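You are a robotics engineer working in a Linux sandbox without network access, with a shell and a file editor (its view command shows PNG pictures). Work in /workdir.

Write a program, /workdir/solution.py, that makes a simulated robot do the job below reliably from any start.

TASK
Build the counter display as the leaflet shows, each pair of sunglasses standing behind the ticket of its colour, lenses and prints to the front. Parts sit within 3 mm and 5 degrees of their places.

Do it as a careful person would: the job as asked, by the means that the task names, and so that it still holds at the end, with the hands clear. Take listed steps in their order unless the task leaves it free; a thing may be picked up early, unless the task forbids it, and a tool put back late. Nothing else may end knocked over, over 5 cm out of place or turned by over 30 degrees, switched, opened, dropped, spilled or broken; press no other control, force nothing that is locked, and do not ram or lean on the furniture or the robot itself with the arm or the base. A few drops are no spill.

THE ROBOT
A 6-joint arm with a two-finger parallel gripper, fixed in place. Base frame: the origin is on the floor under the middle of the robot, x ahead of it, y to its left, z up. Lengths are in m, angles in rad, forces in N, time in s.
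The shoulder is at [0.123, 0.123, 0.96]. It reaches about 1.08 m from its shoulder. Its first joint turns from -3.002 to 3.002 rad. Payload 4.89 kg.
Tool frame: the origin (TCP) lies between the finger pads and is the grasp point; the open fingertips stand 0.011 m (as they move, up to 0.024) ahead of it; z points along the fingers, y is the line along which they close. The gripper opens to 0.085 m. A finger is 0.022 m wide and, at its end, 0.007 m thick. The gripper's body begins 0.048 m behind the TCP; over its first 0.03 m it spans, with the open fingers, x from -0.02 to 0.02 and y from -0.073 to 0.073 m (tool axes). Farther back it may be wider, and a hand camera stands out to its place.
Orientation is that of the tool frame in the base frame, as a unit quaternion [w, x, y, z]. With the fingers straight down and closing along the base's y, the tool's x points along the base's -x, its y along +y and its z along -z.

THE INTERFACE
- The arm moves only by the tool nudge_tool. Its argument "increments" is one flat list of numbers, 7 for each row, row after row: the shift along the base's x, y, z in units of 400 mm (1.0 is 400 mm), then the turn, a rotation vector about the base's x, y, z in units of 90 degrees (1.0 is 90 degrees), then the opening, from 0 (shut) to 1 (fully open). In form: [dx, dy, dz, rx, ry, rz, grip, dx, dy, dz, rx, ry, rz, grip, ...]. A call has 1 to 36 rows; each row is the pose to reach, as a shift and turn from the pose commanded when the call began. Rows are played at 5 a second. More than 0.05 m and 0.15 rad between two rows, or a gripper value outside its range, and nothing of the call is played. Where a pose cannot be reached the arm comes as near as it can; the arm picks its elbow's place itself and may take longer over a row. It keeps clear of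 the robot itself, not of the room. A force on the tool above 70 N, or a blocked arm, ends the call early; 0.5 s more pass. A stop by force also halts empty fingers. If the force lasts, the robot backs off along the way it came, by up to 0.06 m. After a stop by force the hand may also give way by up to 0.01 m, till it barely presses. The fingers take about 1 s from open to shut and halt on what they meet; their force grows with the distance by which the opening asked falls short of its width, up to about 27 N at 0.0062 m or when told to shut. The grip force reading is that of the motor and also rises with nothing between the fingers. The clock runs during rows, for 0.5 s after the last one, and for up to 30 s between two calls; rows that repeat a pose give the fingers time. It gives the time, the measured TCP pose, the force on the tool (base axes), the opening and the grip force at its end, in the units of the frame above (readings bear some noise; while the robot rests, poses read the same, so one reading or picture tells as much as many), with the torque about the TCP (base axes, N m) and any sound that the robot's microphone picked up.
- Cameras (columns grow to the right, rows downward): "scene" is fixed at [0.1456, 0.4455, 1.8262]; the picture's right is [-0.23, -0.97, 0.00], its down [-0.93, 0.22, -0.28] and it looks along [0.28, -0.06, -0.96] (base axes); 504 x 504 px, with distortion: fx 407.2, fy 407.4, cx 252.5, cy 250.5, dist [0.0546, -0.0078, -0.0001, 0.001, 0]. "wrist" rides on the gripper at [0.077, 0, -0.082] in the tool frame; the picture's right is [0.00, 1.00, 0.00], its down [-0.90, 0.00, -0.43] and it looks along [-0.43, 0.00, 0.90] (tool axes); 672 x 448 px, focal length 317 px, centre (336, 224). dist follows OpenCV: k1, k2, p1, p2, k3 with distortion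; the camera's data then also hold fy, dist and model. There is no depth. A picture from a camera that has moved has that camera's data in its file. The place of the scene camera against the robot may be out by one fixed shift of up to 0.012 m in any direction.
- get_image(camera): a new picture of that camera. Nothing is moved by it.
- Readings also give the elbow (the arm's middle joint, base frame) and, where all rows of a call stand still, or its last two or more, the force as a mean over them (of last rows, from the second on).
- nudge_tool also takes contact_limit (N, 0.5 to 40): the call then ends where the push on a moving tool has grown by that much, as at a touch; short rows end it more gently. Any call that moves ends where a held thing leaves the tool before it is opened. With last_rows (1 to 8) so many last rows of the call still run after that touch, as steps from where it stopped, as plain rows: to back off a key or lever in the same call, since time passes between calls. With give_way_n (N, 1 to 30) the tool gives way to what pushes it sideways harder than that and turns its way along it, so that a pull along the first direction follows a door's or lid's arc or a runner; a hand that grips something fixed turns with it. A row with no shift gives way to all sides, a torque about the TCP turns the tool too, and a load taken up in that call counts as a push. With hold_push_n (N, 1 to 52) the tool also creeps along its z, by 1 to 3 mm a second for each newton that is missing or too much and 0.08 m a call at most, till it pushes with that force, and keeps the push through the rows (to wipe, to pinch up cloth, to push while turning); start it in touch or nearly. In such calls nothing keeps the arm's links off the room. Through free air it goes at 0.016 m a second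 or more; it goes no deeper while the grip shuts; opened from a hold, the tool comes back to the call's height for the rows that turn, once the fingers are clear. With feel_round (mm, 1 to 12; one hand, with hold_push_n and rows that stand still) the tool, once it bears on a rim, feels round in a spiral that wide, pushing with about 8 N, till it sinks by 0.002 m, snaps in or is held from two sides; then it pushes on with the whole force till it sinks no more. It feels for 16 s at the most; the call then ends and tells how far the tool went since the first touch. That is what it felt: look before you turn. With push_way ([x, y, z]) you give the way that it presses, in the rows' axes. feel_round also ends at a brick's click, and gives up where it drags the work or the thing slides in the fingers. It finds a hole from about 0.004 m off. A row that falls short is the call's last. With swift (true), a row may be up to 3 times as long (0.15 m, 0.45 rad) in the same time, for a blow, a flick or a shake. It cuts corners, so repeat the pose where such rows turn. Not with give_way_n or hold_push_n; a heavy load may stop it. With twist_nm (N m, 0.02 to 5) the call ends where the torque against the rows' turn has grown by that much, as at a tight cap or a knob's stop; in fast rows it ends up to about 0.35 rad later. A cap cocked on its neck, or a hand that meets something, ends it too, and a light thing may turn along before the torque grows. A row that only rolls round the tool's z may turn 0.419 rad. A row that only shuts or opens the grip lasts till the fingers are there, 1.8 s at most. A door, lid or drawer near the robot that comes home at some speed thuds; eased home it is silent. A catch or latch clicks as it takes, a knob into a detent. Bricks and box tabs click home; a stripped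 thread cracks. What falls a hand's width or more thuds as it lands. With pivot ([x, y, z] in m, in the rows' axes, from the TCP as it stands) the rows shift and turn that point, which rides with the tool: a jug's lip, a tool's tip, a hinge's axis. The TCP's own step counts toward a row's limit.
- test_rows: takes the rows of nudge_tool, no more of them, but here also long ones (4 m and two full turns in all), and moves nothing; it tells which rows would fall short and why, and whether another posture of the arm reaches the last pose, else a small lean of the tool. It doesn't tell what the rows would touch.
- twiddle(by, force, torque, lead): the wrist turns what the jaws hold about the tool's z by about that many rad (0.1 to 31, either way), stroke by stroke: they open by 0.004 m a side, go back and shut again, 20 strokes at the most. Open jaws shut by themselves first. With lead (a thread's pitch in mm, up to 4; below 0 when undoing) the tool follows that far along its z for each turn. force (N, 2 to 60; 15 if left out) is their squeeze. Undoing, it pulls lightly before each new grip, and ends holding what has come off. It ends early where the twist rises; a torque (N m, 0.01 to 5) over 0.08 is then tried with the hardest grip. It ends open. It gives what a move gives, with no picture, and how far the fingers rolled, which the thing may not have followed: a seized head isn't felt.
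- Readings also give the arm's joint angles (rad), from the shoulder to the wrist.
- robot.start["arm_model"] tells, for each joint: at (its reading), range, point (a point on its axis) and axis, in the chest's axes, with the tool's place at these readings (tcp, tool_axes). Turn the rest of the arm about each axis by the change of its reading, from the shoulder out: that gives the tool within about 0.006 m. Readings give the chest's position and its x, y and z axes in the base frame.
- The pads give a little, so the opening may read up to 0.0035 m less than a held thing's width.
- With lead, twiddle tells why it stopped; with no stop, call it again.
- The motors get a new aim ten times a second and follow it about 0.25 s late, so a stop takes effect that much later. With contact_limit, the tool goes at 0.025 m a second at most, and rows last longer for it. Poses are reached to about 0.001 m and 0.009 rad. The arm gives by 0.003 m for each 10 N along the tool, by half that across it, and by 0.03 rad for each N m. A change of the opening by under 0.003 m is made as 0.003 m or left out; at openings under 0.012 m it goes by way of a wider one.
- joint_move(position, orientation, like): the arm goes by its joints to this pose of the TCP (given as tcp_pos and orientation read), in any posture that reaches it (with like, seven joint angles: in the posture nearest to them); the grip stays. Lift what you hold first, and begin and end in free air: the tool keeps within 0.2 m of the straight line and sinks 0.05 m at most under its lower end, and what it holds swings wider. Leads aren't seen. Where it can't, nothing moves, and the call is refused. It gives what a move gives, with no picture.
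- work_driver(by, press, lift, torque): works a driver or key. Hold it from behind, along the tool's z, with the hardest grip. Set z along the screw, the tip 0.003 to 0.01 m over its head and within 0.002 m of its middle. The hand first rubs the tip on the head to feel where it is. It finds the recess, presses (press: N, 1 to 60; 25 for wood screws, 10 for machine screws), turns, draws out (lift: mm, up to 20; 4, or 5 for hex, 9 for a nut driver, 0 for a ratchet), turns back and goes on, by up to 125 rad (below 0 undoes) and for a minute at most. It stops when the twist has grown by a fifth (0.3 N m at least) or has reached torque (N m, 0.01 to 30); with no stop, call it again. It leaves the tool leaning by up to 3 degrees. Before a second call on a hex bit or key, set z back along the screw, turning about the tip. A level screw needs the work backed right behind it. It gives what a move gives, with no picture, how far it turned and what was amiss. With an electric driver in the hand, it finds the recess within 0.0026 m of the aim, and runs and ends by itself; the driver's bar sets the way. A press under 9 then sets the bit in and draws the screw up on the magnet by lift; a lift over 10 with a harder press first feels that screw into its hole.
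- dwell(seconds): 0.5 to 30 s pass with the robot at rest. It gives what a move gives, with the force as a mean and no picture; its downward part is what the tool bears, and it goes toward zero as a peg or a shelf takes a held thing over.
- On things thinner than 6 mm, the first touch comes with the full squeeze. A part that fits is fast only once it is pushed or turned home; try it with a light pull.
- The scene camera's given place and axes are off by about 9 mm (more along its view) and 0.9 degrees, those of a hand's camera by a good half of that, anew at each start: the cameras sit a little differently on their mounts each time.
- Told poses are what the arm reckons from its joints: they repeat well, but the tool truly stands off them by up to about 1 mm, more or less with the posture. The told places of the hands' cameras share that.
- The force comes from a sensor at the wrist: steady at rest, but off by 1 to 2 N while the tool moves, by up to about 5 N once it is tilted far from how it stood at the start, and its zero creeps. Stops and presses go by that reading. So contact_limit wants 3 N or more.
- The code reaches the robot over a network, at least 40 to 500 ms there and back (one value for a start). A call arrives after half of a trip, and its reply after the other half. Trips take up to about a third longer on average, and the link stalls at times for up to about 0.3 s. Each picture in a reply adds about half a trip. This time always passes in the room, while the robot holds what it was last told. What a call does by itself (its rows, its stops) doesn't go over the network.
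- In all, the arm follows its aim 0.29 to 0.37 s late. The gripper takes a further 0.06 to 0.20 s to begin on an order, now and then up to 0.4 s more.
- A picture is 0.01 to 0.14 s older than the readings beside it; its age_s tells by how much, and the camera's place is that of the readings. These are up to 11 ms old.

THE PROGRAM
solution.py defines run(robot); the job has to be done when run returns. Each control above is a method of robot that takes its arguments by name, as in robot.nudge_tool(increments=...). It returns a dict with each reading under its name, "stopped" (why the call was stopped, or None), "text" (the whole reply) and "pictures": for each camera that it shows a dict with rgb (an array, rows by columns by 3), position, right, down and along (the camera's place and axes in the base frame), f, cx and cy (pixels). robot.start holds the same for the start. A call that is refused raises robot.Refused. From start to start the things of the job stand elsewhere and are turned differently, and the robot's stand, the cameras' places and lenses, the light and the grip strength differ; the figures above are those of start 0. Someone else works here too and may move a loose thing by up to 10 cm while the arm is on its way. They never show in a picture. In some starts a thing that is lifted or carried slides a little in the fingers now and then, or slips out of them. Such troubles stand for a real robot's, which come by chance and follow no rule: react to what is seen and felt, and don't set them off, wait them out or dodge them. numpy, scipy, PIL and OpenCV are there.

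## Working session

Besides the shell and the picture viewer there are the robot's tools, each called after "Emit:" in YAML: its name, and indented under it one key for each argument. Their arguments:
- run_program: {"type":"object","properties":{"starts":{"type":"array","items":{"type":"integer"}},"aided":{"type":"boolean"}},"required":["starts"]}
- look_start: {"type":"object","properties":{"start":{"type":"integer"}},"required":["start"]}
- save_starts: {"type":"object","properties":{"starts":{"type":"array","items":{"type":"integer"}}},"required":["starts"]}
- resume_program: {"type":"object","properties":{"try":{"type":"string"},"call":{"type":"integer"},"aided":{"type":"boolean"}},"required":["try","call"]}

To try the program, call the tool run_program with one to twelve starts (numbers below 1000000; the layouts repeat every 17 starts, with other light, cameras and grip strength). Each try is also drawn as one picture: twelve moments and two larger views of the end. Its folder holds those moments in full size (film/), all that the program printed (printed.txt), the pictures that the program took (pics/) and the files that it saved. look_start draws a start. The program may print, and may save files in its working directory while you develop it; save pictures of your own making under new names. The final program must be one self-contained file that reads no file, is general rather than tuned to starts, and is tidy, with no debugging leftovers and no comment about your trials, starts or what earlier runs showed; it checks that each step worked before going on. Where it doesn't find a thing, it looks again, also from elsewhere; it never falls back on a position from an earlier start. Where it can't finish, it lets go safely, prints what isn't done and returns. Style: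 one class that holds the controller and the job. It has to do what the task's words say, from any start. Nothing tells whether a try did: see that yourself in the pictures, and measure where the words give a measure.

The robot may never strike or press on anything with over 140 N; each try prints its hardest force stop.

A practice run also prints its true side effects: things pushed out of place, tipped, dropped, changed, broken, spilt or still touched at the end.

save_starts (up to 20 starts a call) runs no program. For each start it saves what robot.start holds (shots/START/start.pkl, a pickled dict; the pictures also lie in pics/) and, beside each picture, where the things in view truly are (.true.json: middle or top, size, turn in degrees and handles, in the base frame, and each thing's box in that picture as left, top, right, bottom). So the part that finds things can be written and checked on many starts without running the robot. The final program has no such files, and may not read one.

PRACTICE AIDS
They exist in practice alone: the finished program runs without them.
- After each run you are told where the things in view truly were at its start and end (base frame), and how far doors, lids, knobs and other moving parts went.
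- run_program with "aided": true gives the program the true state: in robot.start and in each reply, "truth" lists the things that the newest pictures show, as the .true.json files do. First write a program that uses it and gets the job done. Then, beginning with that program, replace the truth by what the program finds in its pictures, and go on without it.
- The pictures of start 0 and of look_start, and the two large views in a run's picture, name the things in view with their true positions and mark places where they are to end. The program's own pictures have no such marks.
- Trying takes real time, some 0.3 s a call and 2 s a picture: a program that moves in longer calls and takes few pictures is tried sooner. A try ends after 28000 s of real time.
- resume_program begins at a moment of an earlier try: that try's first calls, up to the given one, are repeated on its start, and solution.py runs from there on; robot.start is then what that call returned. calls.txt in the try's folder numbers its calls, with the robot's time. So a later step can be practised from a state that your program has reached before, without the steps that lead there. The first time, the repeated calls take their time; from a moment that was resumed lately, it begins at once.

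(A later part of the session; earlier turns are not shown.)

```bash
cd /workdir && sed -n 1,290p part2.py
```

```text
class DisplayBuilder:
    """The arm's controller, its eyes and the job."""

    def __init__(self, robot):
        self.robot = robot
        self.eye = MOUNT.copy()
        self.table = TABLE_GUESS
        self.things, self.seats, self.midway = [], [], []
        self.fixtures = [solids(pose(z=self.table), np.array([block(3000, 3000, -50, 0)]))]
        self.base = self.held = self.grip = None
        self.opening = 85.0
        self.take_reading(robot.start)
        self.measure_arm(robot.start)

    # ------------------------------------------------------------ the arm

    def take_reading(self, reading):
        self.reading = reading
        self.tool = np.eye(4)
        self.tool[:3, :3] = Rotation.from_quat(np.roll(reading["orientation"], -1)).as_matrix()
        self.tool[:3, 3] = np.array(reading["tcp_pos"]) * 1000
        self.gap = reading["finger_gap"] * 1000
        self.force = np.array(reading["ft_force"])

    def measure_arm(self, start):
        model = start["arm_model"]
        p = np.array(model["point"] + [model["tcp"]]) * 1000
        side = np.array(model["axis"][1])
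        flat = p - np.outer(p @ side, side)
        self.arm = Record(root=p[0] + np.array(start["chest position"]) * 1000, offset=(p[6] - p[0]) @ side,
                          upper=np.linalg.norm(flat[3] - flat[1]), fore=np.linalg.norm(flat[4] - flat[3]),
                          wrist=np.linalg.norm(np.cross(p[7] - p[5], model["axis"][6])),
                          hand=(p[7] - p[5]) @ model["axis"][6], roll=model["range"][6][1] - 0.12,
                          fold=np.add(model["range"][4], (0.1, -0.1)) - np.pi / 2, rest=list(model["at"]))

    def bearing(self, T):
        return np.arctan2(T[..., 1, 3] - self.arm.root[1], T[..., 0, 3] - self.arm.root[0])

    def posture(self, T):
        """Where the joints stand for tool poses T, the reach to spare, and the wrist's state.

        fold, roll: the angles of its first and last joints. bent: the sine of the middle one's, which must not vanish.
        """
        arm, z = self.arm, T[..., :3, 2]
        hub = T[..., :3, 3] - arm.hand * z - arm.root
        q = np.arctan2(hub[..., 1], hub[..., 0]) - np.arcsin(np.minimum(arm.offset / np.hypot(hub[..., 0], hub[..., 1]), 1))
        side = np.stack([-np.sin(q), np.cos(q), 0 * q], -1)
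        link = np.cross(z, side)
        bent = np.linalg.norm(link, axis=-1)
        link /= bent[..., None]
        wrist = hub - arm.wrist * link - arm.offset * side
        span = np.linalg.norm(wrist, axis=-1, keepdims=True)
        ahead = np.minimum((span ** 2 + arm.upper ** 2 - arm.fore ** 2) / (2 * span), arm.upper)
        elbow = (wrist * ahead + np.cross(wrist, side) * np.sqrt(arm.upper ** 2 - ahead ** 2)) / span
        back, bend = -T[..., :3, 0], wrist + arm.offset * side
        joints = [hub, hub - 25 * z, bend, bend - 25 * link, wrist, wrist - 20 * side]
        joints += [wrist + s * (elbow - wrist) for s in (0.2, 0.4, 0.6)]
        return Record(joints=np.stack(joints, -2) + arm.root, spare=arm.upper + arm.fore - 5 - span[..., 0], bent=bent,
                      fold=(angle_about(side, link, wrist - elbow) + 2) % (2 * np.pi) - 2, roll=angle_about(z, link, back))

    def reaches(self, T, margin=0.0):
        posture = self.posture(T)
        return ((posture.spare > margin) & (posture.bent > 0.42) & (abs(posture.roll) < self.arm.roll)
                & (posture.fold == np.clip(posture.fold, *self.arm.fold)))

    def within_reach(self, T):
        """The poses, each drawn in toward the robot as far as the arm needs."""
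        T = np.array(T)
        for _ in range(6):
            inward = (self.arm.root - T[..., :3, 3]) * (1, 1, 0)
            inward /= np.linalg.norm(inward, axis=-1, keepdims=True)
            T[..., :3, 3] += inward * np.maximum(-self.posture(T).spare, 0)[..., None]
        return T

    def highest(self, T, extra):
        """The pose T, raised by as much of the extra height as the arm reaches."""
        poses = np.array([raised(T, more) for more in np.linspace(extra, 0, 10)])
        return poses[np.argmax(np.r_[self.reaches(poses[:-1], 2), True])]

    def between(self, A, B, step=15.0):
        """Poses from A to B, with the wrist rolling the way that its joint allows."""
        ends = np.array([A, B])
        roll, bearing = self.posture(ends).roll * (apart(A, B) > 100 or angle(A, B) > 0.1), self.bearing(ends)
        level = [pose(yaw=-b) @ T @ turn("z", -r) for T, b, r in zip(ends, bearing, roll)]
        lean = rotvec(level[1] @ inv(level[0]))
        swing = np.linalg.norm(lean) + abs(roll[1] - roll[0] - bearing[1] + bearing[0])
        n = int(max(apart(A, B), 150 * swing) / step) + 1
        s = np.arange(1, n + 1)[:, None] / n
        spin = np.eye(6)[5]
        path = (twist(spin * (bearing[0] + s * (bearing[1] - bearing[0]))) @ twist(s * np.r_[0, 0, 0, lean]) @ level[0]
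                @ twist(spin * (roll[0] + s * (roll[1] - roll[0]))))
        path[:, :3, 3] = A[:3, 3] + s * (B[:3, 3] - A[:3, 3])
        return path

    def paced(self, A, path, pace):
        """Rows from A along a path of close poses, so many mm each."""
        path = np.concatenate([[A], path])
        moves = np.c_[np.diff(path[:, :3, 3], axis=0), rotvec(path[1:] @ inv(path[:-1]))]
        cost = np.maximum(np.linalg.norm(moves[:, :3], axis=1), np.linalg.norm(moves[:, 3:], axis=1) / 0.003) / pace
        clock = np.r_[0, np.cumsum(cost + 1e-9)]
        rows = []
        for t in np.linspace(0, clock[-1], int(clock[-1]) + 2)[1:]:
            i = min(np.searchsorted(clock, t), len(moves)) - 1
            part = moves[i] * (t - clock[i]) / (clock[i + 1] - clock[i])
            rows.append(twist(np.r_[0, 0, 0, part[3:]]) @ path[i])
            rows[-1][:3, 3] = path[i, :3, 3] + part[:3]
        return rows

    def play(self, poses, **options):
        """Plays the poses as rows; tells whether all of them ran."""
        origin = self.tool
        for first in range(0, len(poses), 36):
            chunk = np.array(poses[first:first + 36])
            rows = np.c_[(chunk[:, :3, 3] - origin[:3, 3]) / 400, rotvec(chunk @ inv(origin)) / (np.pi / 2),
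                         np.full(len(chunk), np.clip(self.opening / 85, 0, 1))]
            try:
                self.take_reading(self.robot.nudge_tool(increments=rows.ravel().tolist(), **options))
            except self.robot.Refused as refusal:
                raise Setback(f"a move was refused: {refusal}")
            DBG.move(self, chunk[-1], options)
            if angle(self.tool, chunk[-1]) < 0.004:
                self.tool[:3, :3] = chunk[-1][:3, :3]
            if self.held and (self.gap < max(0.15 * self.held.width, 1) or "left the tool" in (self.reading["stopped"] or "")):
                part, self.held = self.held, None
                behind = part.origin[:3, 3] - (self.tool @ self.grip)[:3, 3]
                part.T, part.astray = shifted(self.tool @ self.grip, behind * 70 / max(np.linalg.norm(behind), 140)), True
                raise Setback(f"the {part.form.name} left the fingers")
            if self.reading["stopped"] or "out of reach" in self.reading["text"]:
                return False
            origin = chunk[-1]
        return True

    def move(self, goal, pace=20.0, **options):
        """Goes straight to the goal."""
        rows = self.paced(self.tool, self.between(self.tool, goal), pace)
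        return self.play(rows + rows[-1:] * 2, **options)

    def align(self, goal, **options):
        """Goes the last bit to the goal from one side, as the joints ignore the smallest steps; tells whether it met nothing."""
        beside = shifted(goal, pose(yaw=self.bearing(goal))[:3, :3] @ (-1, 3, 2))
        for _ in range(4):
            if not self.play(self.paced(self.tool, beside[None], 4.0) + [beside] + [goal] * 3, **options):
                return False
            DBG("align", self.tool[:3, 3] - goal[:3, 3])
            if np.linalg.norm(self.tool[:2, 3] - goal[:2, 3]) < 0.35:
                break
        return True

    def set_opening(self, opening):
        self.opening = opening
        self.play([self.tool] * 3)

    def clearance(self, poses, gap, things, load=None):
        """How near the hand, the arm and a load come to the things and fixtures, at each of the poses."""
        B, b = obstacles(things, self.fixtures)
        own = np.tile(np.eye(4), (len(poses), 9, 1, 1))
        own[..., :3, 3] = self.posture(poses).joints
        bodies = [(*solids(poses, hand_boxes(gap)), 0), (own, np.zeros((9, 3)), 48)]
        if load is not None:
            bodies += [(*solids(pose(z=sag) @ poses @ self.grip, load.form.boxes), 0) for sag in (0, -12)]
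        least = np.full(len(poses), 60.0)
        for A, a, radius in bodies:
            lo, hi = A[..., :3, 3].reshape(-1, 3).min(0), A[..., :3, 3].reshape(-1, 3).max(0)
            span = (abs(B[:, :3, :3]) @ b[..., None])[..., 0] + np.linalg.norm(a, axis=1).max() + radius + 30
            near = ((B[:, :3, 3] + span > lo) & (B[:, :3, 3] - span < hi)).all(1)
            if near.any():
                least = np.minimum(least, gaps(A, a, B[near], b[near]).min(-1) - radius)
        return least

    def sidestep(self, gap, things):
        """Goes a little aside where something overhangs the hand or its load."""
        def room(step):
            aside = shifted(self.tool, step)
            way = [shifted(self.tool, s * step) for s in (0.25, 0.5, 0.75)] + [raised(aside, z) for z in range(0, 121, 15)]
            return min(self.clearance(self.within_reach(way), gap, things, self.held).min(), 3) - 0.02 * np.linalg.norm(step)

        if room(np.zeros(3)) < -4:
            step = max((pose(yaw=k * np.pi / 4)[:3, 0] * far for far in (0, 20, 40, 70) for k in range(8)), key=room)
            DBG("NOTE sidestep", step, room(np.zeros(3)), room(step))
            if room(step) > room(np.zeros(3)) + 4:
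                self.move(self.within_reach(shifted(self.tool, step)), 8.0, contact_limit=8)

    def travel(self, goal, opening=None):
        """Goes to the goal on the lowest way that is free, and arrives with that opening."""
        if opening is not None and self.clearance(self.tool[None], opening, self.things)[0] > 10:
            self.opening = opening
        gap = self.gap if self.held else max(self.gap, self.opening)
        things = [t for t in self.things if t is not self.held]
        if apart(self.tool, goal) > 80:
            self.sidestep(gap, things)
        start, goal, best = self.tool, self.within_reach(goal), None
        ends = np.array([start, goal])
        at_ends = self.clearance(ends, gap, things, self.held)
        for rise, pull in [(None, 0)] + sorted(itertools.product((0, 30, 70, 120, 180, 250), (0, 120, 240)), key=sum):
            stops = [start, goal]
            if rise is not None:
                tops = [raised(T, ends[:, 2, 3].max() + rise - T[2, 3]) for T in ends]
                drawn = [shifted(T, pose(yaw=self.bearing(T))[:3, 0] * -min(pull, max(self.radius(T) - 480, 0))) for T in tops]
                stops[1:1] = [tops[0], *drawn, tops[1]] if pull else tops
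            legs = [self.within_reach(self.between(A, B)) for A, B in zip(stops, stops[1:]) if apart(A, B) + angle(A, B) > 0.01]
            legs = legs or [goal[None]]
            path = np.concatenate(legs)
            away = [np.linalg.norm(path[:, :2, 3] - T[:2, 3], axis=1) + 100 * angle(path, T) for T in ends]
            needed = np.minimum(18, np.minimum(*(c - 1.5 + 0.25 * d for c, d in zip(at_ends, away))))
            margin = (self.clearance(path, gap, things, self.held) - needed).min()
            if best is None or margin > best[0] + 2 or margin >= 0:
                best = margin, legs
            if margin >= 0:
                break
        DBG("travel", rise, pull, best[0], at_ends)
        if best[0] < -12:
            raise Setback("no free way was found")
        rows = [start]
        for leg in best[1]:
            rows += self.paced(rows[-1], leg, 35.0 if self.held else 45.0) + [leg[-1]]
        if not self.play(rows[1:] + rows[-1:]) and apart(self.tool, goal) > 10:
            if "out of reach" in self.reading["text"]:
                self.untangle()
            raise Setback("the arm was stopped on its way")
        if opening not in (None, self.opening):
            self.set_opening(opening)

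    def swing_aside(self, bearing):
        """Draws the arm in, high over the table, and swings it to that bearing, where it hides nothing from the scene camera."""
        for yaw in np.linspace(self.bearing(self.tool), bearing, 4):
            self.travel(pose(*self.arm.root[:2], self.table + 320, yaw) @ pose(450) @ DOWN)

    def untangle(self):
        """Rises into free air and goes by the joints to a posture like the first one."""
        self.move(raised(self.tool, max(self.table + 350 - self.tool[2, 3], 0)), 8.0, contact_limit=8)
        goal = self.within_reach(pose(*self.tool[:3, 3], self.bearing(self.tool)) @ DOWN)
        position, orientation = (goal[:3, 3] / 1000).tolist(), np.roll(Rotation.from_matrix(goal[:3, :3]).as_quat(), 1).tolist()
        if goal[2, 3] > self.table + 300:
            with contextlib.suppress(self.robot.Refused):
                self.take_reading(self.robot.joint_move(position=position, orientation=orientation, like=self.arm.rest))

    def radius(self, T):
        return np.linalg.norm(T[..., :2, 3] - self.arm.root[:2], axis=-1)

    def viewpoint(self, target, distance, heading, pitch=0.0, roll=0.0):
        """The tool pose from which the hand camera shows the target beside the fingers."""
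        T = pose(*target, heading) @ turn("x", roll) @ turn("y", -pitch) @ DOWN
        return T @ inv(self.eye @ turn("x", 6 * DEG) @ pose(z=distance))

    def look(self, target, distance, heading=None, pitch=5 * DEG, roll=0.0):
        """Takes a picture of the target from about there, or from as near to there as is free and within reach."""
        heading = self.bearing(pose(*target)) if heading is None else heading
        options = sorted(itertools.product((0, 40, 80, 130, 190), (0, 10, 20, 30)), key=lambda o: o[0] + 5 * o[1])
        poses = np.array([self.viewpoint(target, distance + more, heading, pitch + lean * DEG, roll) for more, lean in options])
        drawn = self.within_reach(poses)
        room = self.clearance(drawn, 85, [t for t in self.things if t is not self.held], self.held)
        cost = np.arange(len(poses)) + 0.3 * apart(poses, drawn) + 5 * np.maximum(25 - room, 0)
        self.travel(drawn[np.argmin(cost)], None if self.held else 85.0)
        return self.picture()

    # ------------------------------------------------------------ the eyes

    def picture(self, camera="wrist"):
        return self.make_view(self.robot.get_image(camera=camera)["pictures"][camera], camera == "wrist")

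    def make_view(self, picture, on_hand):
        told = np.eye(4)
        told[:3, :3] = Rotation.from_matrix(np.array([picture[k] for k in ("right", "down", "along")]).T).as_matrix()
        told[:3, 3] = np.array(picture["position"]) * 1000
        rgb = picture["rgb"]
        view = Record(rgb=rgb, smooth=cv2.GaussianBlur(np.float32(rgb), (0, 0), 0.6), f=picture["f"], dist=picture.get("dist"),
                      centre=np.array([picture["cx"], picture["cy"]]) - 0.5, slopes={}, tones={}, told=told, tool=None,
                      hand=hand_boxes(self.gap + 2 * bool(self.held))[:14])
        if on_hand:
            self.tool[:3, :3] = (told @ inv(MOUNT))[:3, :3]
            view.tool = self.tool.copy()
            if self.held:
                self.held.T = self.tool @ self.grip
        DBG.view(self, view)
        return view

    def camera(self, view):
        return view.told if view.tool is None else view.tool @ self.eye

    def project(self, view, T, P):
        """The pixels of points in the frame T, and which of them the picture shows past the fingers."""
        C = apply(inv(self.camera(view)) @ T, P)
        uv = pixels(view, C)
        return uv, (C[..., 2] > 20) & in_picture(view, uv) & (sample(self.past_fingers(view), uv) > 0.9)

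    def past_fingers(self, view):
        """A mask of the pixels that the fingers leave free."""
        if "free" not in view.tones:
            mask = view.tones["free"] = np.ones(view.rgb.shape[:2], np.float32)
            for lo, hi in view.hand[:10] + [[-1.5], [1.5]] if view.tool is not None else ():
```

```bash
cd /workdir && sed -n 291,543p part2.py
```

```text
                uv = pixels(view, apply(inv(self.eye), list(itertools.product(*zip(lo, hi)))))
                cv2.fillConvexPoly(mask, cv2.convexHull(np.clip(uv, -9999, 9999).astype(np.int32)), 0)
        return view.tones["free"]

    def tone(self, view, name):
        """How much each pixel looks like that material."""
        if name not in view.tones:
            tint = tints(view.smooth) - self.cast
            bare = (abs(tint[::3, ::3, :2]).max(2) < 0.04) & (abs(tint[::3, ::3, 2]) < 0.5)
            tint[..., 2] -= np.median(tint[::3, ::3, 2][bare]) if bare.sum() > 500 else 0
            lo, hi = np.transpose(TONES[name]).astype(np.float32)
            soft = 0.04 + 0.4 * np.minimum(abs(lo), abs(hi))
            soft[2] = 0.19
            view.tones[name] = np.clip(np.minimum(tint - lo, hi - tint) / soft + 0.5, 0, 1).prod(2).astype(np.float32)
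        return view.tones[name]

    def in_colour(self, view, colour):
        """The view with only that colour left in it."""
        if colour is None:
            return view
        image = np.repeat(self.tone(view, colour)[..., None] * 40 + 100, 3, axis=2)
        return Record(**dict(vars(view), rgb=image, smooth=image, slopes={}))

    def visible(self, view, form, T, others=()):
        """The edge points of a shape at T that a view shows, with their pixels and normals."""
        camera = self.camera(view)
        M = inv(camera) @ T
        P, D = outline(form, inv(M)[:3, 3])
        C = apply(M, P)
        uv = pixels(view, C)
        along = pixels(view, apply(M, P + D)) - uv
        length = np.linalg.norm(along, axis=1)
        ok = (C[:, 2] > 20) & in_picture(view, uv) & (length * C[:, 2] / view.f > 0.15)
        screens = [(T, form.screens, -0.25), (view.tool, view.hand, 1.5)]
        for U, boxes, margin in screens + [(thing.T, thing.form.boxes, 0.5) for thing in others]:
            back = inv(U)
            ok[ok] = ~hidden(apply(back, camera[:3, 3]), apply(back @ T, P[ok]), boxes, margin)
        return Record(P=P[ok], uv=uv[ok], normal=along[ok, ::-1] * (-1, 1) / length[ok, None], length=length[ok])

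    def search(self, form, T, views, spans, steps, others=(), about=None, probes=()):
        """The pose on a grid round T (shifts and turns in the frame 'about', else its own) that the edges bear out best.

        With probes, which are such shifts and turns, the edges that they would move count most.
        """
        about = T if about is None else about
        axes = [np.arange(-round(a / b), round(a / b) + 1) * b if a else [0] for a, b in zip(spans, steps)]
        poses = about @ twist(np.array(list(itertools.product(*axes)))) @ inv(about) @ T
        total, count = np.zeros(len(poses)), 0
        for view in views:
            edges = self.visible(view, form, T, others)
            if len(edges.P) < 5:
                continue
            worth = np.ones(len(edges.P))
            if len(probes):
                moved = [self.project(view, about @ twist(probe) @ inv(about) @ T, edges.P)[0] - edges.uv for probe in probes]
                worth = edges.length * np.clip(abs((moved * edges.normal).sum(-1)).max(0) / 2, 0.1, 1)
            P, normal, worth = (a[::len(a) // 160 + 1] for a in (edges.P, edges.normal, worth))
            M = (inv(self.camera(view)) @ poses).astype(np.float32)
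            C = P.astype(np.float32) @ M[:, :3, :3].transpose(0, 2, 1) + M[:, None, :3, 3]
            blur = float(np.clip(round(0.9 * steps[0] * view.f / np.median(C[0, :, 2])) / 2, 1, 6))
            weights = np.c_[normal[:, 0] ** 2, 2 * normal[:, 0] * normal[:, 1], normal[:, 1] ** 2].astype(np.float32)
            S = sample(slopes(view, blur), pixels(view, C))
            across = np.maximum((S * weights).sum(-1), 0)
            strength = np.sqrt(np.maximum(2 * across - S[..., 0] - S[..., 2], 0))
            total += (strength / (strength + 0.08)) @ worth
            count += worth.sum()
        return (poses[np.argmax(total)], total.max() / count) if count else (T, 0.0)

    def support(self, form, T, views, others=(), about=None, probes=()):
        """How well the views' edges bear out a shape at T."""
        return self.search(form, T, views, (0,) * 6, (1,) * 6, others, about, probes)[1]

    def adjust(self, sightings, sigma, reaches=(3, 2, 2, 1.5)):
        """Fits x, of spread sigma, so that shapes lie on the pictures' edges.

        A sighting holds a view, a shape, the shape's pose in that camera's frame as a function of x,
        and the things that may hide it.
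        """
        sigma = np.add(sigma, 1e-6)
        x = np.zeros(len(sigma))
        for reach in reaches:
            rows = []
            for view, form, place, others in sightings:
                edges = self.visible(view, form, self.camera(view) @ place(x), others)
                if len(edges.P):
                    offset, strength = edge_offsets(view, edges.uv, edges.normal, reach)
                    nudged = np.array([place(x + e) for e in np.diag(sigma * 1e-3)])
                    moved = pixels(view, edges.P @ nudged[:, :3, :3].transpose(0, 2, 1) + nudged[:, None, :3, 3]) - edges.uv
                    rows.append(np.c_[-offset, ramp(strength, 0.02, 0.1), (moved * edges.normal).sum(2).T / 1e-3])
            if not rows:
                return Record(x=x, good=0.0, count=0)
            rows = np.vstack(rows)
            r, trust, J, u = rows[:, 0], rows[:, 1], rows[:, 2:], np.zeros(len(x))
            for _ in range(4):
                w = trust / (1 + ((r + J @ u) / (0.3 * reach)) ** 2) ** 2
                H = (J.T * w) @ J + np.eye(len(x))
                u = -np.linalg.solve(H, J.T @ (w * r) + x / sigma)
            x, r = x + u * sigma, r + J @ u
        return Record(x=x, good=np.mean((abs(r) < 0.47 * reach) & (trust > 0.2)), count=len(r))

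    def fit(self, form, T, views, sigma, others=(), about=None, log=True):
        """The pose near T, within the spreads sigma in the frame 'about' or its own, that fits the views' edges.

        The mirror's ends are too faint to tell its place along its width; its stand and its grooves tell that.
        """
        about = T if about is None else about
        sigma = np.multiply(sigma, (form is not MIRROR, 1, 1, 1, 1, 1))
        rest = inv(about) @ T
        scale = np.clip(0.8 * views[-1].f / apart(self.camera(views[-1]), T @ pose(z=form.size[2])), 1, 1.6)
        result = self.adjust([(view, form, lambda x, M=inv(self.camera(view)) @ about: M @ twist(x) @ rest, others)
                              for view in views], sigma, np.array([3, 2, 2, 1.5]) * scale)
        result.T = about @ twist(result.x) @ rest
        log and DBG.fit(self, form, result, views, others)
        return result

    def fit_ends(self, form, seen, views, sigma, others):
        """Fits a long thing on the table anew if its ends, which count little beside its sides, show elsewhere along it."""
        about, probes = middle(form, seen.T), [(2, 0, 0, 0, 0, 0)]
        if extent(form, inv(about) @ seen.T)[1, 0] > 75 and self.convincing(form, seen):
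            T, worth = self.search(form, seen.T, views, (20, 0, 0, 0, 0, 0), (1,) * 6, others, about, probes)
            far = apart(T, seen.T)
            if far > 1.5 and worth > self.support(form, seen.T, views, others, about, probes) + 0.03 + 0.005 * far:
                DBG("NOTE ends", form.name, far, seen.good, worth - self.support(form, seen.T, views, others, about, probes))
                return self.fit(form, T, views, sigma, others, middle(form, T))
        return seen

    def fit_free(self, thing, T, views, scales=(1, 1)):
        """Fits a thing in all six freedoms, beginning at T with steps of so many mm."""
        form, others, half = thing.form, self.around(thing), pose(z=thing.form.size[2] / 2)
        plain = [self.in_colour(view, thing.colour) for view in views]
        steps = np.r_[1, 1, 1, [2 / np.hypot(*np.delete(form.size, k)) for k in range(3)]]
        spans = np.minimum(5 * steps, (3, 3, 3, 0.2, 0.2, 0.2))
        for scale, freedoms in itertools.product(scales, ((0, 2, 4), (1, 2, 3), (0, 1, 5))):
            T = self.search(form, T, plain, scale * spans * np.isin(range(6), freedoms), scale * steps, others, T @ half)[0]
        return self.weigh(thing, self.fit(form, T, views, steps, others, T @ half), views)

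    def weigh(self, thing, seen, views):
        """Adds to a fit how well the views bear it out, and spoils it where the thing's colour is missing."""
        form, others = thing.form, self.around(thing)
        plain = [self.in_colour(view, thing.colour) for view in views if thing.colour]
        seen.worth = self.support(form, seen.T, views + plain, others)
        if thing.colour:
            core = np.array([0, 0, form.size[2] / 2])
            inside = [core + (self.visible(v, form, seen.T, others).P - core) * (0.7 if form is TICKET else 1) for v in views]
            shown = [sample(self.tone(v, thing.colour), self.project(v, seen.T, P)[0]) for v, P in zip(views, inside)]
            seen.cover = max(tone.sum() / (len(tone) + 10) for tone in shown)
            if seen.cover < 0.2:
                seen.good = seen.worth = 0.0
        return seen

    def fit_colour(self, colour, T, views, span):
        """The pose near T on the table at which the views show most of a pair of sunglasses in its colour."""
        points, x = GLASSES.P[GLASSES.R > 0], np.zeros(3)

        def at(x):
            return pose(x[0], x[1], 0, x[2] / 60) @ pose(yaw=yaw_of(T), z=T[2, 3]) @ tumble

        tumble, spot = inv(pose(*T[:3, 3], yaw_of(T))) @ T, pose(*T[:2, 3])
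        for blur in (3.0, 1.5):
            shown = []
            for view in views:
                M, ok = inv(self.camera(view)) @ spot, self.project(view, spot @ at(x), points)[1]
                if ok.sum() > 20:
                    width = blur * view.f / np.median(apply(M @ at(x), points[ok])[:, 2])
                    shown.append((view, M, points[ok], cv2.GaussianBlur(self.tone(view, colour), (0, 0), width)))
            if not shown:
                return T, 0.0

            def cover(x):
                return np.concatenate([sample(image, pixels(v, apply(M @ at(x), P))) for v, M, P, image in shown]).mean()

            x = minimize(lambda x: 0.002 * x @ x / span ** 2 - cover(x), x, method="L-BFGS-B", options=dict(eps=0.1, maxiter=25)).x
        return spot @ at(x), cover(x)

    def plan_map(self, views, images, frame, size, cell):
        """The views' images laid onto the level plane of a frame, and averaged."""
        X, Y = np.meshgrid(*[np.arange(-s / 2, s / 2, cell) for s in size])
        P = apply(frame, np.stack([X, Y, 0 * X], -1).reshape(-1, 3))
        total, weight = np.zeros(len(P), np.float32), np.zeros(len(P), np.float32)
        for view, image in zip(views, images):
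            eye = self.camera(view)[:3, 3]
            uv, ok = self.project(view, np.eye(4), P)
            w = ((eye[2] - frame[2, 3]) / np.linalg.norm(P[ok] - eye, axis=1)) ** 4
            total[ok] += w * sample(image, uv[ok])
            weight[ok] += w
        return (total / np.maximum(weight, 0.02)).reshape(X.shape)

    def bars(self, form, views, images, frame, size, count):
        """Poses and scores of the places on the table, within a rectangle, that look most like a shape from above."""
        cell = 2.0 if form.bar[0] < 50 else 4.0
        frame = pose(*frame[:2, 3], self.table, yaw_of(frame))
        found = find_bars(self.plan_map(views, images, raised(frame, form.level), size, cell), cell, *form.bar, count)
        return [(frame @ pose(c * cell - size[0] / 2, r * cell - size[1] / 2, 0, yaw), score) for c, r, yaw, score in found]

    def best_views(self, views, form, T, count=3):
        """The views that show most of a thing, and from closest."""
        def worth(view):
            return self.project(view, T, form.P[::5])[1].mean() ** 2 / apart(self.camera(view), T)
        return sorted(views, key=worth)[-count:]

    def refine(self, form, T, views, colour=None, others=(), span=8.0):
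        """Fits a thing that rests near T, whichever way round it is turned."""
        about = middle(form, T)
        flips = [T, about @ pose(yaw=np.pi) @ inv(about) @ T] if form.sided or not stands(T) else [T]
        if form is GLASSES:
            flips = [U for U, cover in (self.fit_colour(colour, U, views, span) for U in flips) if cover > 0.25]
            if not flips:
                return Record(T=T, good=0.0, count=0)
            span = 4.0
        radius = extent(form, inv(about) @ T)[1, 0]
        spans, steps = (span, span, 0, 0, 0, min(span / radius, np.pi / 4)), (2, 2, 1, 1, 1, min(2 / radius, 0.15))
        found = [self.search(form, U, views, spans, steps, others, middle(form, U))[0] for U in flips]
        sigma = (3, 3, 0.5, 0.002, 0.002, 3 / radius)
        fits = [self.fit(form, U, views, sigma, others, middle(form, U)) for U in found]
        return max((self.fit_ends(form, seen, views, sigma, others) for seen in fits), key=lambda seen: seen.good)

    def find(self, form, views, frame, size, count, colour=None, others=()):
        """Up to so many things of one form that stand on the table within a rectangle, the surest first.

        What stands far to the side counts less, as it may belong to the next workplace.
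        """
        found = []
        for T, score in self.bars(form, views, [self.tone(v, colour or form.tone) for v in views], frame, size, count + 8):
            if score > 0.15 and len(found) < count + 2 and not any(overlap(form, T, other) for other in others):
                seen = self.refine(form, T, self.best_views(views, form, T), colour, others)
                if self.convincing(form, seen):
                    remote = ramp(abs((inv(frame) @ T)[0, 3]), 520, 620)
                    worth = seen.good * score * seen.count / (seen.count + 300) * (1 - remote / 2)
                    found.append(thing_at(form, seen.T, colour, good=seen.good, worth=worth))
        kept = []
        for thing in sorted(found, key=lambda thing: -thing.worth):
            if not any(overlap(form, thing.T, other) for other in kept):
                kept.append(thing)
        return kept[:count]

    @staticmethod
    def convincing(form, seen):
        return seen.count >= 20 and seen.good > (0.38 if form is GLASSES else 0.45)

    def lettered(self, thing, view):
        """How strongly and how high upright strokes show on the long face that the view sees, and whether that is the front."""
        front = apply(inv(thing.T), self.camera(view)[:3, 3])[1] < 0
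        half, low, high = thing.form.lettering
        X, Z = np.meshgrid(np.arange(-half, half, 0.5), np.arange(max(low, thing.sunk - 1), high, 0.5))
        uv, ok = self.project(view, thing.T, np.stack([X, 0 * X + thing.form.size[1] * (0.5 - front), Z], -1))
        if ok.all(0).sum() < 20:
            return Record(contrast=0.0, height=high, front=front)
        face = cv2.GaussianBlur(np.log(sample(view.smooth, uv)[:, ok.all(0)] + 30), (0, 0), 1.0)
        up, along = (np.linalg.norm(slope, axis=2) for slope in np.gradient(face, axis=(0, 1)))
        rows = np.convolve(np.maximum(along - 0.2 * up, 0).mean(1), np.ones(6) / 6, "valid")
        DBG("lettering", thing.form.name, thing.colour, 1000 * rows.max(), Z[rows.argmax() + 3, 0], front)
        return Record(contrast=rows.max(), height=Z[rows.argmax() + 3, 0], front=front)
```

```bash
cd /workdir && sed -n 1,400p part3.py
```

```text
    # ------------------------------------------------------------ taking stock

    def spot_base(self, view, frame, size):
        """The base's rough pose, from the colour of its wood."""
        tint = tints(view.smooth)
        usual = np.median(tint[tint[..., 2] > np.percentile(tint[..., 2], 60)], axis=0)
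        wood = ramp(tint[..., 0] - usual[0], 0.08, 0.25) * ramp(tint[..., 2] - usual[2], -1.8, -1.4)
        return self.bars(BASE, [view], [wood.astype(np.float32)], frame, size, 1)[0][0]

    def calibrate(self, scene):
        """Looks at the base from several sides and finds its pose, the table's colour and the hand camera's true mount."""
        rough = self.spot_base(scene, pose(600, 300), (1200, 1800))
        heading = yaw_of(rough) + np.sign(rough[:2, 1] @ (rough[:2, 3] - self.arm.root[:2])) * np.pi / 2
        self.fixtures = [solids(pose(*rough[:3, 3], heading - np.pi / 2), np.array([block(2000, 700, -50, 150)]))]
        views, sightings = [], []
        for swing, pitch, roll, distance in ((0, -5, 0, 340), (-90, -5, 0, 330), (-30, -5, 30, 300), (0, 30, 0, 300),
                                             (30, -5, -30, 300), (90, -5, 0, 330), (0, 0, 0, 270)):
            view = self.look(apply(rough, (0, 0, 22)), distance, heading + swing * DEG, pitch * DEG, roll * DEG)
            if not views:
                rough = self.spot_base(view, rough, (600, 450))
            tries = [self.search(BASE, rough @ pose(yaw=flip), [view], (20, 20, 24, 0, 0, 3 * DEG), (4, 4, 8, 1, 1, 1.5 * DEG))
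                     for flip in ((0,) if views else (0, np.pi))]
            tries = [self.search(BASE, T, [view], (4, 4, 6, 0, 0, DEG), (1, 1, 2, 1, 1, 0.5 * DEG)) for T, _ in tries]
            seen = self.fit(BASE, max(tries, key=lambda t: t[1])[0], [view], (5, 5, 5, 0.02, 0.02, 0.02))
            forget([view])
            if seen.good > 0.55:
                views.append(view)
                sightings.append(inv(self.camera(view)) @ seen.T)
                rough = pose(*seen.T[:3, 3], yaw_of(seen.T))
        if len(views) < 5:
            raise Setback("the base was not found")

        def misses(x):
            return np.concatenate([(pixels(v, apply(inv(v.tool @ self.eye @ twist(x[4:])) @ rough @ pose(*x[:4]), BASE.P[::20]))
                                    - pixels(v, apply(M, BASE.P[::20]))).ravel() for v, M in zip(views, sightings)])

        x = least_squares(misses, np.zeros(10), x_scale=(5, 5, 5, 0.02, 5, 5, 5, 0.01, 0.01, 0.01), loss="soft_l1").x
        self.eye = self.eye @ twist(x[4:])
        self.base = thing_at(BASE, rough @ pose(*x[:4]))
        self.table, self.heading, self.things = self.base.T[2, 3], heading, [self.base]
        around = np.array([a + s * np.subtract(b, a) for a, b in rim(400, 224, 0) for s in np.linspace(0, 1, 30)])
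        shown = [(view, *self.project(view, self.base.T, around)) for view in views]
        self.cast = np.median(np.vstack([tints(sample(view.smooth, uv[ok])) for view, uv, ok in shown]), axis=0)
        return views

    def fit_mount(self, things, views):
        """Refines the hand camera's mount, the table's height and the poses of things that rest on it, all at once."""
        def rest(x, i):
            return things[i].T @ pose(x[7 + 3 * i], x[8 + 3 * i], x[6], x[9 + 3 * i])

        for thing in things:
            thing.T = self.on_table(thing.T)
        x = self.adjust([(view, thing.form, lambda x, v=view, i=i: inv(v.tool @ self.eye @ twist(x[:6])) @ rest(x, i), ())
                         for view in views for i, thing in enumerate(things)],
                        (5, 5, 5, 0.01, 0.01, 0.01, 3) + (5, 5, 0.02) * len(things), (5, 4, 3, 2, 1.5)).x
        self.eye, self.table = self.eye @ twist(x[:6]), self.table + x[6]
        for i, thing in enumerate(things):
            thing.T = rest(x, i)

    def read_leaflet(self, bench):
        """Finds the leaflet's plan; gives its pose and the colour that it shows over each post."""
        for across in (130, 20, 240, -100, -220):
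            view = self.look(apply(bench, (across, 195, 45)), 310, self.heading, 30 * DEG)
            tries = [T if T[:2, 0] @ bench[:2, 0] > 0 else T @ pose(yaw=np.pi) for T, _ in
                     self.bars(PLAN, [view], [self.tone(view, "wood")], bench @ pose(across, 230), (500, 220), 4)]
            T = max((self.search(PLAN, T, [view], (16, 20, 0, 0, 0, 0.2), (2, 2, 1, 1, 1, 0.03)) for T in tries),
                    key=lambda t: t[1])[0]
            seen = self.fit(PLAN, T, [view], (3, 3, 1, 0.02, 0.005, 0.03))
            if seen.good > 0.7 and seen.count > 0.6 * len(PLAN.P):
                break
        else:
            raise Setback("the leaflet's plan was not found")
        view = self.look(apply(seen.T, (0, 0, 45)), 220, yaw_of(seen.T) + np.pi / 2, 35 * DEG)
        T = self.fit(PLAN, seen.T, [view], (3, 3, 1, 0.02, 0.005, 0.03)).T @ SHEET
        spots = [(x, y) for y in (-56, 16) for x in (-85, 85)]
        patch = np.array([(x, y, 0) for x in range(-70, 71, 2) for y in range(-12, 13, 2)])
        tint = np.array([tints(sample(view.smooth, self.project(view, T, (patch + (*spot, 0)) * PLAN_SCALE)[0]))[:, :2].mean(0)
                         for spot in spots])
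        hue = dict(zip(COLOURS, np.array([(0.9, 0.45), (0.2, -1), (-0.4, 0.9), (-0.85, -0.5)])))
        order = max(itertools.permutations(COLOURS), key=lambda names: sum(t @ hue[n] for t, n in zip(tint, names)))
        DBG("plan", order, tint - tint.mean(0))
        return T, dict(zip(spots, order))

    def fill_racks(self, views):
        """Finds the parts that stand in the racks, the surest first."""
        tries = []
        for rack in [t for t in self.things if t.form in RACKS]:
            for at, forms in RACKS[rack.form]:
                for form in forms:
                    part = thing_at(form, rack.T @ at, None, rack, slot=at, sunk=rack.form.size[2] - at[2, 3])
                    near = self.best_views(views, form, part.T)
                    if form is TICKET:
                        strip = [(x, y, 20) for x in range(-14, 15, 2) for y in range(-3, 4)]
                        shown = [(v, *self.project(v, part.T, strip)) for v in near]
                        part.colour = max(COLOURS, key=lambda c: sum(sample(self.tone(v, c), uv)[ok].sum() for v, uv, ok in shown))
                    tries.append((self.fit_seated(part, near), part))
        for seen, part in sorted(tries, key=lambda pair: -pair[0].good):
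            wanted = any(form is part.form and colour == part.colour for form, colour, _ in self.missing())
            vacant = not any(t.on is part.on and t.slot is part.slot for t in self.things)
            DBG("rack", part.form.name, seen.good, wanted and vacant)
            if wanted and vacant and (seen.good > 0.35 or part.form is MIRROR):
                part.T, part.home = seen.T, (part.on, part.slot, part.sunk)
                self.things.append(part)

    def fit_seated(self, part, views):
        """Fits a part that stands in a hole or slot, where it may lean."""
        form, others, T = part.form, self.around(part), part.on.T @ part.slot
        about = T @ pose(z=4)
        spans, steps, sigma = form.play
        for scale in (1, 0.4):
            T = self.search(form, T, [self.in_colour(view, part.colour) for view in views], np.multiply(spans, scale),
                            np.multiply(steps, 0.5 + scale / 2), others, about)[0]
        return self.weigh(part, self.fit(form, T, views, sigma, others, about), views)

    def around(self, thing):
        return [t for t in self.things if t is not thing and apart(t.T, thing.T) < 330]

    def missing(self):
        wanted = [(POST_RACK, None, 1), (TICKET_RACK, None, 1), (STAND, None, 1), (HEADER, None, 1), (CRADLE, None, 4),
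                  *((GLASSES, colour, 1) for colour in COLOURS), (UPRIGHT, None, 2), (TALL_POST, None, 2), (MIRROR, None, 1),
                  *((TICKET, colour, 1) for colour in COLOURS), (SHORT_POST, None, 2)]
        counts = [(form, colour, n - sum(t.form is form and t.colour == colour for t in self.things)) for form, colour, n in wanted]
        return [entry for entry in counts if entry[2] > 0]

    def take_stock(self):
        """Calibrates the camera, reads the leaflet and finds every part."""
        for bearing in (-30, -70):
            with contextlib.suppress(Setback):
                self.swing_aside(bearing * DEG)
                views = self.calibrate(self.picture("scene"))
                break
        else:
            raise Setback("the base was not found")
        bench = pose(*self.base.T[:3, 3], self.heading - np.pi / 2)
        self.fixtures = [solids(bench, np.array([block(2000, 700, -50, 0), block(700, 330, 0, 215, 560, -100),
                                                 block(700, 700, 0, 190, -560, 0), block(700, 370, 0, 215, 560, 200)]))]
        sheet, colours = self.read_leaflet(bench)
        self.fixtures.append(solids(sheet, LEAFLET))
        stations = ((-400, 80, 20), (-420, -150, 20), (-130, -190, 0), (130, -190, 0),
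                    (330, -150, 0), (520, -130, -20), (420, 70, -20))
        for shift, pitch in ((0, 5), (90, 20), (-70, -10)):
            views += [self.look(apply(bench, (u + shift * np.sign(u), v, 20)), 400, self.heading + swing * DEG, pitch * DEG)
                      for u, v, swing in stations]
            for stage in ((POST_RACK, TICKET_RACK, STAND, HEADER, CRADLE), (GLASSES, SHORT_POST)):
                for form, colour, count in self.missing():
                    if form in stage:
                        found = self.find(form, views, bench @ pose(0, -20), (1300, 720), count, colour, self.things)
                        self.things += [thing for thing in found if thing.worth > 0.12]
                        forget(views)
                if STAND in stage:
                    self.fit_mount([t for t in self.things if t.form in (BASE, POST_RACK, TICKET_RACK, HEADER, CRADLE)], views)
                    self.fill_racks(views)
                    forget(views)
            if not self.missing():
                break
        else:
            raise Setback("not found: " + ", ".join(f"{colour or ''} {form.name}".strip() for form, colour, _ in self.missing()))
        self.measure_bench(bench, views, sheet)
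        self.list_seats(colours)
        DBG("stock", [(t.form.name, t.colour, (inv(bench) @ t.T)[:2, 3].round()) for t in self.things])

    def measure_bench(self, bench, views, sheet):
        """Notes the part of the table that the job takes up, the table's front edge, and what the arm has to keep clear of."""
        taken = np.vstack([apply(inv(bench) @ t.T, t.form.P)[:, :2] for t in self.things])
        low, high, top = taken.min(0), taken.max(0), raised(bench, self.table - bench[2, 3])
        guess = top @ pose(y=low[1] - 20)
        views = self.best_views(views, EDGE, guess)
        rough = self.search(EDGE, guess, views, (0, 90, 0, 0, 0, 0.2), (3, 3, 1, 1, 1, 0.015))[0]
        seen = self.fit(EDGE, rough, views, (0, 3, 0, 0, 0, 0.02))
        DBG("edge", seen.good)
        found = seen.good > 0.6
        self.bench = Record(T=top, low=low, high=high, edge=seen.T if found else guess @ pose(y=70))
        beside = np.array([block(400, 800, 0, 220, high[0] + 290), block(400, 800, 0, 120, low[0] - 320)])
        self.fixtures = [solids(seen.T if found else guess @ pose(y=-100), EDGE.boxes), solids(top, beside), solids(sheet, LEAFLET)]

    def list_seats(self, colours):
        """The seats in the leaflet's order.

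        Each tells its step, its part, the seats beneath it, its pose on the base, how deep the part goes in,
        and how far in front of it the hand stops to see it.
        """
        def seat(step, form, on, at, depth, aside, colour=None):
            self.seats.append(Record(step=step, form=form, on=on, at=at, depth=depth, aside=aside, colour=colour,
                                     part=None, tries=0, trouble="it was not reached"))
            return self.seats[-1]

        uprights = [seat(1, UPRIGHT, [], pose(x, 74, 6), 16, 0) for x in (-75, 75)]
        mirror = seat(2, MIRROR, uprights, pose(0, 74, 22), 150, 22)
        seat(3, HEADER, uprights + [mirror], pose(0, 74, 162), 10, 45)
        posts = {(x, y): seat(4, form, [], pose(x, y, 6), 16, 0)
                 for form, y in ((TALL_POST, 16), (SHORT_POST, -56)) for x in (-85, 85)}
        cradles = {spot: seat(5 + (spot[1] > 0), CRADLE, [posts[spot]],
                              posts[spot].at @ pose(0, -6, posts[spot].form.boxes[0, 1, 2]), 10, 55) for spot in colours}
        for spot, cradle in cradles.items():
            seat(7, TICKET, [cradle], cradle.at @ pose(0, -19.5, 15), 7, 22, colours[spot])
        for spot, cradle in cradles.items():
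            seat(8, GLASSES, [cradle], cradle.at @ pose(0, 5.7, 16), 6, 0, colours[spot])

    # ------------------------------------------------------------ keeping track

    def shift(self, thing, T):
        """Notes a thing's new pose; what stands on it goes along."""
        change = T @ inv(thing.T)
        for other in self.things:
            if other is thing or other.on is thing:
                other.T = change @ other.T

    def on_table(self, T):
        return pose(*T[:2, 3], self.table, yaw_of(T))

    def locate(self, thing, views, sought=True):
        """Finds a thing that stands on the table again, also if it was moved; tells whether it is in sight.

        One that was moved along its length still fits half well at its old place, so the one that is sought has to fit closely.
        Sunglasses that were moved may have toppled, and need a closer look.
        """
        form, others = thing.form, self.around(thing)
        seen = self.refine(form, self.on_table(thing.T), views, thing.colour, others, 4.0)
        there = self.convincing(form, seen)
        if not there or sought and seen.good < 0.72 or apart(seen.T, thing.T) > 10:
            beside = [t for t in others if t.on is not thing]
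            for match in self.find(form, views, thing.T, np.add(form.bar[0], (260, 260)), 1, thing.colour, beside):
                if not there or match.good > seen.good + 0.05 and apart(match.T, seen.T) > 4:
                    DBG("moved?", form.name, thing.colour, seen.good, seen.count, match.good, apart(match.T, thing.T))
                    self.shift(thing, match.T @ pose(yaw=np.pi * (not form.sided and match.T[:2, 0] @ thing.T[:2, 0] < 0)))
                    thing.astray = form is GLASSES
                    return True
        if there and (sought or apart(seen.T, thing.T) > 4):
            self.shift(thing, seen.T)
        return there

    def sight(self, part):
        """Looks at a part and its neighbours, until the part is found."""
        carrier = part.on or part
        for distance, swing, pitch in ((230, 0, 5), (340, 0, 5), (330, -50, 15), (330, 50, -10)):
            top = apply(part.T, (0, 0, 0.7 * part.form.size[2]))
            view = self.look(top, distance, self.bearing(part.T) + swing * DEG, pitch * DEG)
            found = self.locate(carrier, [view])
            for other in self.things:
                if not (other.on or other.astray or other is carrier) and self.project(view, other.T, other.form.P)[1].mean() > 0.8:
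                    self.locate(other, [view], sought=False)
            if found and part.on:
                seen = self.fit_seated(part, [view])
                found = self.convincing(part.form, seen) or part.form is MIRROR
                part.T = seen.T if found else part.T
            if found:
                return
        part.astray = True
        raise Setback(f"the {part.form.name} was not found")

    def slot_places(self, part, seat, views):
        """Fits of a part in or over its seat and its rack's slot, where they are near."""
        spot, fits = part.T, []
        for on, at, depth in [(self.base, seat.at, seat.depth)] + [part.home] * bool(part.home):
            if np.linalg.norm((on.T @ at - spot)[:2, 3]) < 120:
                if on is self.base:
                    self.fit_base(views)
                else:
                    self.locate(on, views)
                part.T, part.on, part.slot = on.T @ at, on, at
                seated = self.fit_placed(part, views) if on is self.base else self.fit_seated(part, views)
                seated.worth += 0.08
                heights = [] if part.form is MIRROR else range(0, int(depth) + 1, 4)
                loose = [self.fit_free(part, raised(seated.T, height), views) for height in heights]
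                fits += [Record(**vars(seen), place=(on, at, depth)) for seen in [seated] + loose]
        part.T, part.on = spot, None
        return fits

    def rests(self, part, T):
        """Whether a part at T would bear on the table or on another thing."""
        boxes = obstacles([t for t in self.things if t is not part], self.fixtures[1:])
        return extent(part.form, T)[0, 2] < self.table + 4 or gaps(*solids(raised(T, -4), part.form.boxes), *boxes).min() < 0

    def resting_places(self, part, views, expected):
        """Fits of a part where it is expected and where the views hint that it stands, lies or leans."""
        form, others, hints = part.form, [t for t in self.things if t is not part], [expected] * (expected is not None)
        floors = {0} | {2 * round((apply(t.T, t.form.P)[:, 2].max() - self.table) / 2)
                        for t in others if t.form in (BASE, CRADLE, *RACKS) and apart(t.T, part.T) < 400}
        boxes = obstacles([t for t in others if t.form is not GLASSES], self.fixtures[1:])
        smooth = [1 / (1 + np.sqrt(slopes(view, 1.0)[..., ::2].sum(2)) / 0.04) - 1 for view in views]
        for R, height in itertools.product([np.eye(4), *form.falls], floors):
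            length, width, top = np.ptp(extent(form, R), axis=0)
            looks = [(smooth, (length - 5, width - 5, 5), top)] * (form.tone != "metal" and not part.colour)
            if part.colour or form.tone:
                toned = [self.tone(view, part.colour or form.tone) for view in views]
                looks.append((toned, form.bar, form.level) if stands(R) else (toned, (length, width, 10), 0.7 * top))
            for images, bar, level in looks:
                poses = [T @ raised(resting(form, R), height) for T, score in
                         self.bars(Record(bar=bar, level=level + height), views, images, part.T, (440, 440), 12) if score > 0.1]
                poses = [T for T in poses if gaps(*solids(T, form.boxes), *boxes).min() > -10 and self.rests(part, T)]
                hints += poses[:2 if height else 4]
        fits = [self.weigh(part, self.refine(form, T, views, part.colour, others), views) for T in hints]
        fits.sort(key=lambda seen: -seen.worth)
        leaning = [self.fit_free(part, seen.T, views, (3, 2, 1, 1)) for seen in fits[:3] if seen.count]
        for seen in fits:
            seen.worth += 0.05
        return [Record(**vars(seen), place=(None, None, 0)) for seen in fits + leaning
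                if gaps(*solids(seen.T, form.boxes), *boxes).min() > -7 and extent(form, seen.T)[0, 2] > self.table - 4
                and self.rests(part, seen.T) and self.shows_its_material(part, seen.T, views)]

    def shows_its_material(self, part, T, views):
        """Whether a cradle shows white on top unless it is upside down, and a ticket's colour is not that of its sunglasses."""
        if part.form is TICKET:
            return all(gaps(*solids(T, TICKET.boxes), *solids(t.T, GLASSES.boxes)).min() > 0
                       for t in self.things if t.form is GLASSES and t.colour == part.colour)
        if part.form is not CRADLE or abs(T[2, 2]) < 0.7:
            return True
        face = [(x, y, 11 + 11 * np.sign(T[2, 2])) for x in range(-70, 71, 10) for y in (-10, 0, 10)]
        white = max(sample(self.tone(view, "white"), self.project(view, T, face)[0]).mean() for view in views)
        return (white > 0.3) == stands(T)

    def recover(self, part, seat):
        """Searches for a part that has slipped or sits askew, from where it was last known to be over the whole table.

        A find counts only when views aimed at it bear it out.
        """
        def lead(T, glimpsed=False):
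            at, expected = middle(form, T)[:3, 3], T if glimpsed or self.rests(part, T) else None
            if expected is None:
                at[2] = (in_seat[2] if np.linalg.norm((in_seat - at)[:2]) < 120 else self.table) + form.size[2] / 2
            return Record(at=at, expected=expected, glimpsed=glimpsed)

        form, in_seat = part.form, (self.base.T @ seat.at)[:3, 3]
        elsewhere = [self.bench.T @ pose(x, y, 300) for x in (0, -330, 330) for y in (-180, 30)]
        leads = [lead(T) for T in (part.T, part.origin, *elsewhere)]
        self.move(self.highest(self.tool, 25))
        visited, best = [], None
        while leads and len(visited) < 14 and (best is None or leads[0].glimpsed):
            spot = leads.pop(0)
            if any(np.linalg.norm(spot.at - other.at) < 45 and other.glimpsed >= spot.glimpsed for other in visited):
                continue
            visited.append(spot)
            part.T = pose(*spot.at[:2], self.table, yaw_of(self.bench.T))
            views = [self.look(spot.at, distance, None, pitch * DEG, roll * DEG)
                     for distance, pitch, roll in ((320, 5, 0), (230, 15, 25), (230, 15, -25))]
            fits = self.slot_places(part, seat, views)
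            if not any(seen.good > 0.75 and seen.worth > 0.5 for seen in fits):
                fits += self.resting_places(part, views, spot.expected)
            for seen in fits:
                seen.rank = (seen.worth + 0.25 * (seen.good - 0.5)) * seen.count / (seen.count + 60)
                seen.off = middle(form, seen.T)[:3, 3] - spot.at
            fits = sorted((seen for seen in fits if self.convincing(form, seen)), key=lambda seen: -seen.rank)
            DBG("NOTE recover", *[(seen.good, seen.worth, seen.count, seen.place[0] and seen.place[0].form.name, seen.off, seen.T[2, :3].round(1)) for seen in fits[:3]])
            for seen in fits:
                sure = seen.rank > 0.33 and (seen.good + seen.worth > 1 or form is GLASSES)
                if sure and np.linalg.norm(seen.off) < 50 and (best is None or seen.rank > best.rank):
                    best = seen
            leads[:0] = [lead(seen.T, True) for seen in fits[:1] if seen.rank > (best.rank if best else 0.2)]
        if best is None:
            self.things.remove(part)
            raise Setback(f"the {form.name} was not found again")
        part.T, (part.on, part.slot, part.sunk) = best.T, best.place
        part.astray = not part.on and not (best.T[2, 2] > 0.999 and best.T[2, 3] < self.table + 3)

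    def read_front(self, part):
        """Turns a part's own frame so that its print is on the front, and the right way up."""
        frame = middle(part.form, part.T)
        heading = yaw_of(frame) + np.sign(frame[:2, 1] @ (frame[:2, 3] - self.arm.root[:2])) * np.pi / 2
        faces = (self.lettered(part, self.look(frame[:3, 3], 190, heading - np.pi / 2, 0.0, roll * DEG)) for roll in (38, -38))
        face = next(faces)
        if face.contrast < 0.03:
            other = next(faces)
            if face.contrast < max(other.contrast * (other.front != face.front), 0.014):
                face = Record(front=not face.front, height=other.height if other.contrast > 0.014 else part.form.size[2])
        flip = pose(yaw=0 if face.front else np.pi)
        if part.form is TICKET and face.height < 11 and not part.on:
            flip = flip @ pose(z=24) @ turn("y", np.pi)
        part.T = part.T @ flip
        if part.on:
            part.slot = part.slot @ flip

    # ------------------------------------------------------------ handling

    @staticmethod
    def grasps(form):
        """Each way to hold a part: its cost, the tool's pose in the part's frame, and the width between the jaws."""
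        found = []
        for yaw, x, y, z, past, cost in form.grips:
            width = form.size[0 if yaw == 90 else 1] - 2 * abs(y)
            for tilt, flip in itertools.product(range(-56, 57, 8), (0, 180)):
                G = (pose(x, y, z, (yaw + flip) * DEG) @ turn("y", tilt * DEG) @ DOWN @ pose(z=past - fingertip(width)))
                if gaps(*solids(G, hand_boxes(width)[6:]), *solids(np.eye(4), form.boxes)).min() > 0.5:
                    found.append((cost + abs(tilt) / 8 + (tilt / 30) ** 2, G, width))
        return sorted(found, key=lambda grasp: grasp[0])

    @staticmethod
    def slant_grasps(form):
        """The same for a fallen part: across one of its edges; for sunglasses the temples, a lens or its lower rim."""
        if form is GLASSES:
            sides = [(pose(0, 3, 33.5) @ inv(ON_FACE), 6.0, (0, -8, 8), (0, -16, 16)),
                     (pose(0, -10, 23.6) @ ON_FACE, 47.0, (-35, 35), (0, -48, 48, -56, 56)),
                     (pose(0, -10.2, 10) @ turn("x", np.pi), 4.0, (-35, 35), (0, -16, 16))]
            return [(abs(x) / 4 + abs(tilt) / 16, pose(x) @ side @ pose(yaw=flip * DEG) @ turn("y", tilt * DEG) @ DOWN
                     @ pose(z=7 - fingertip(width)), width)
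                    for side, width, places, tilts in sides for x, tilt, flip in itertools.product(places, tilts, (0, 180))]
        found, half = [], np.r_[form.size[:2], form.boxes[0, 1, 2]] / 2
        pad = np.array([(x, 0, -z) for x in np.arange(-10.75, 11, 0.5) for z in np.arange(0.25, 20, 0.5)])
        for (i, j, k), si, sj, flip, tilt, deep, short in itertools.product(
                itertools.permutations(range(3)), (1, -1), (1, -1), (1, -1), (0, 34 * DEG, 42 * DEG), (4, 9, 18, 40),
                (0.1, 1.5) if form is TICKET else (1.5, 5)):
```

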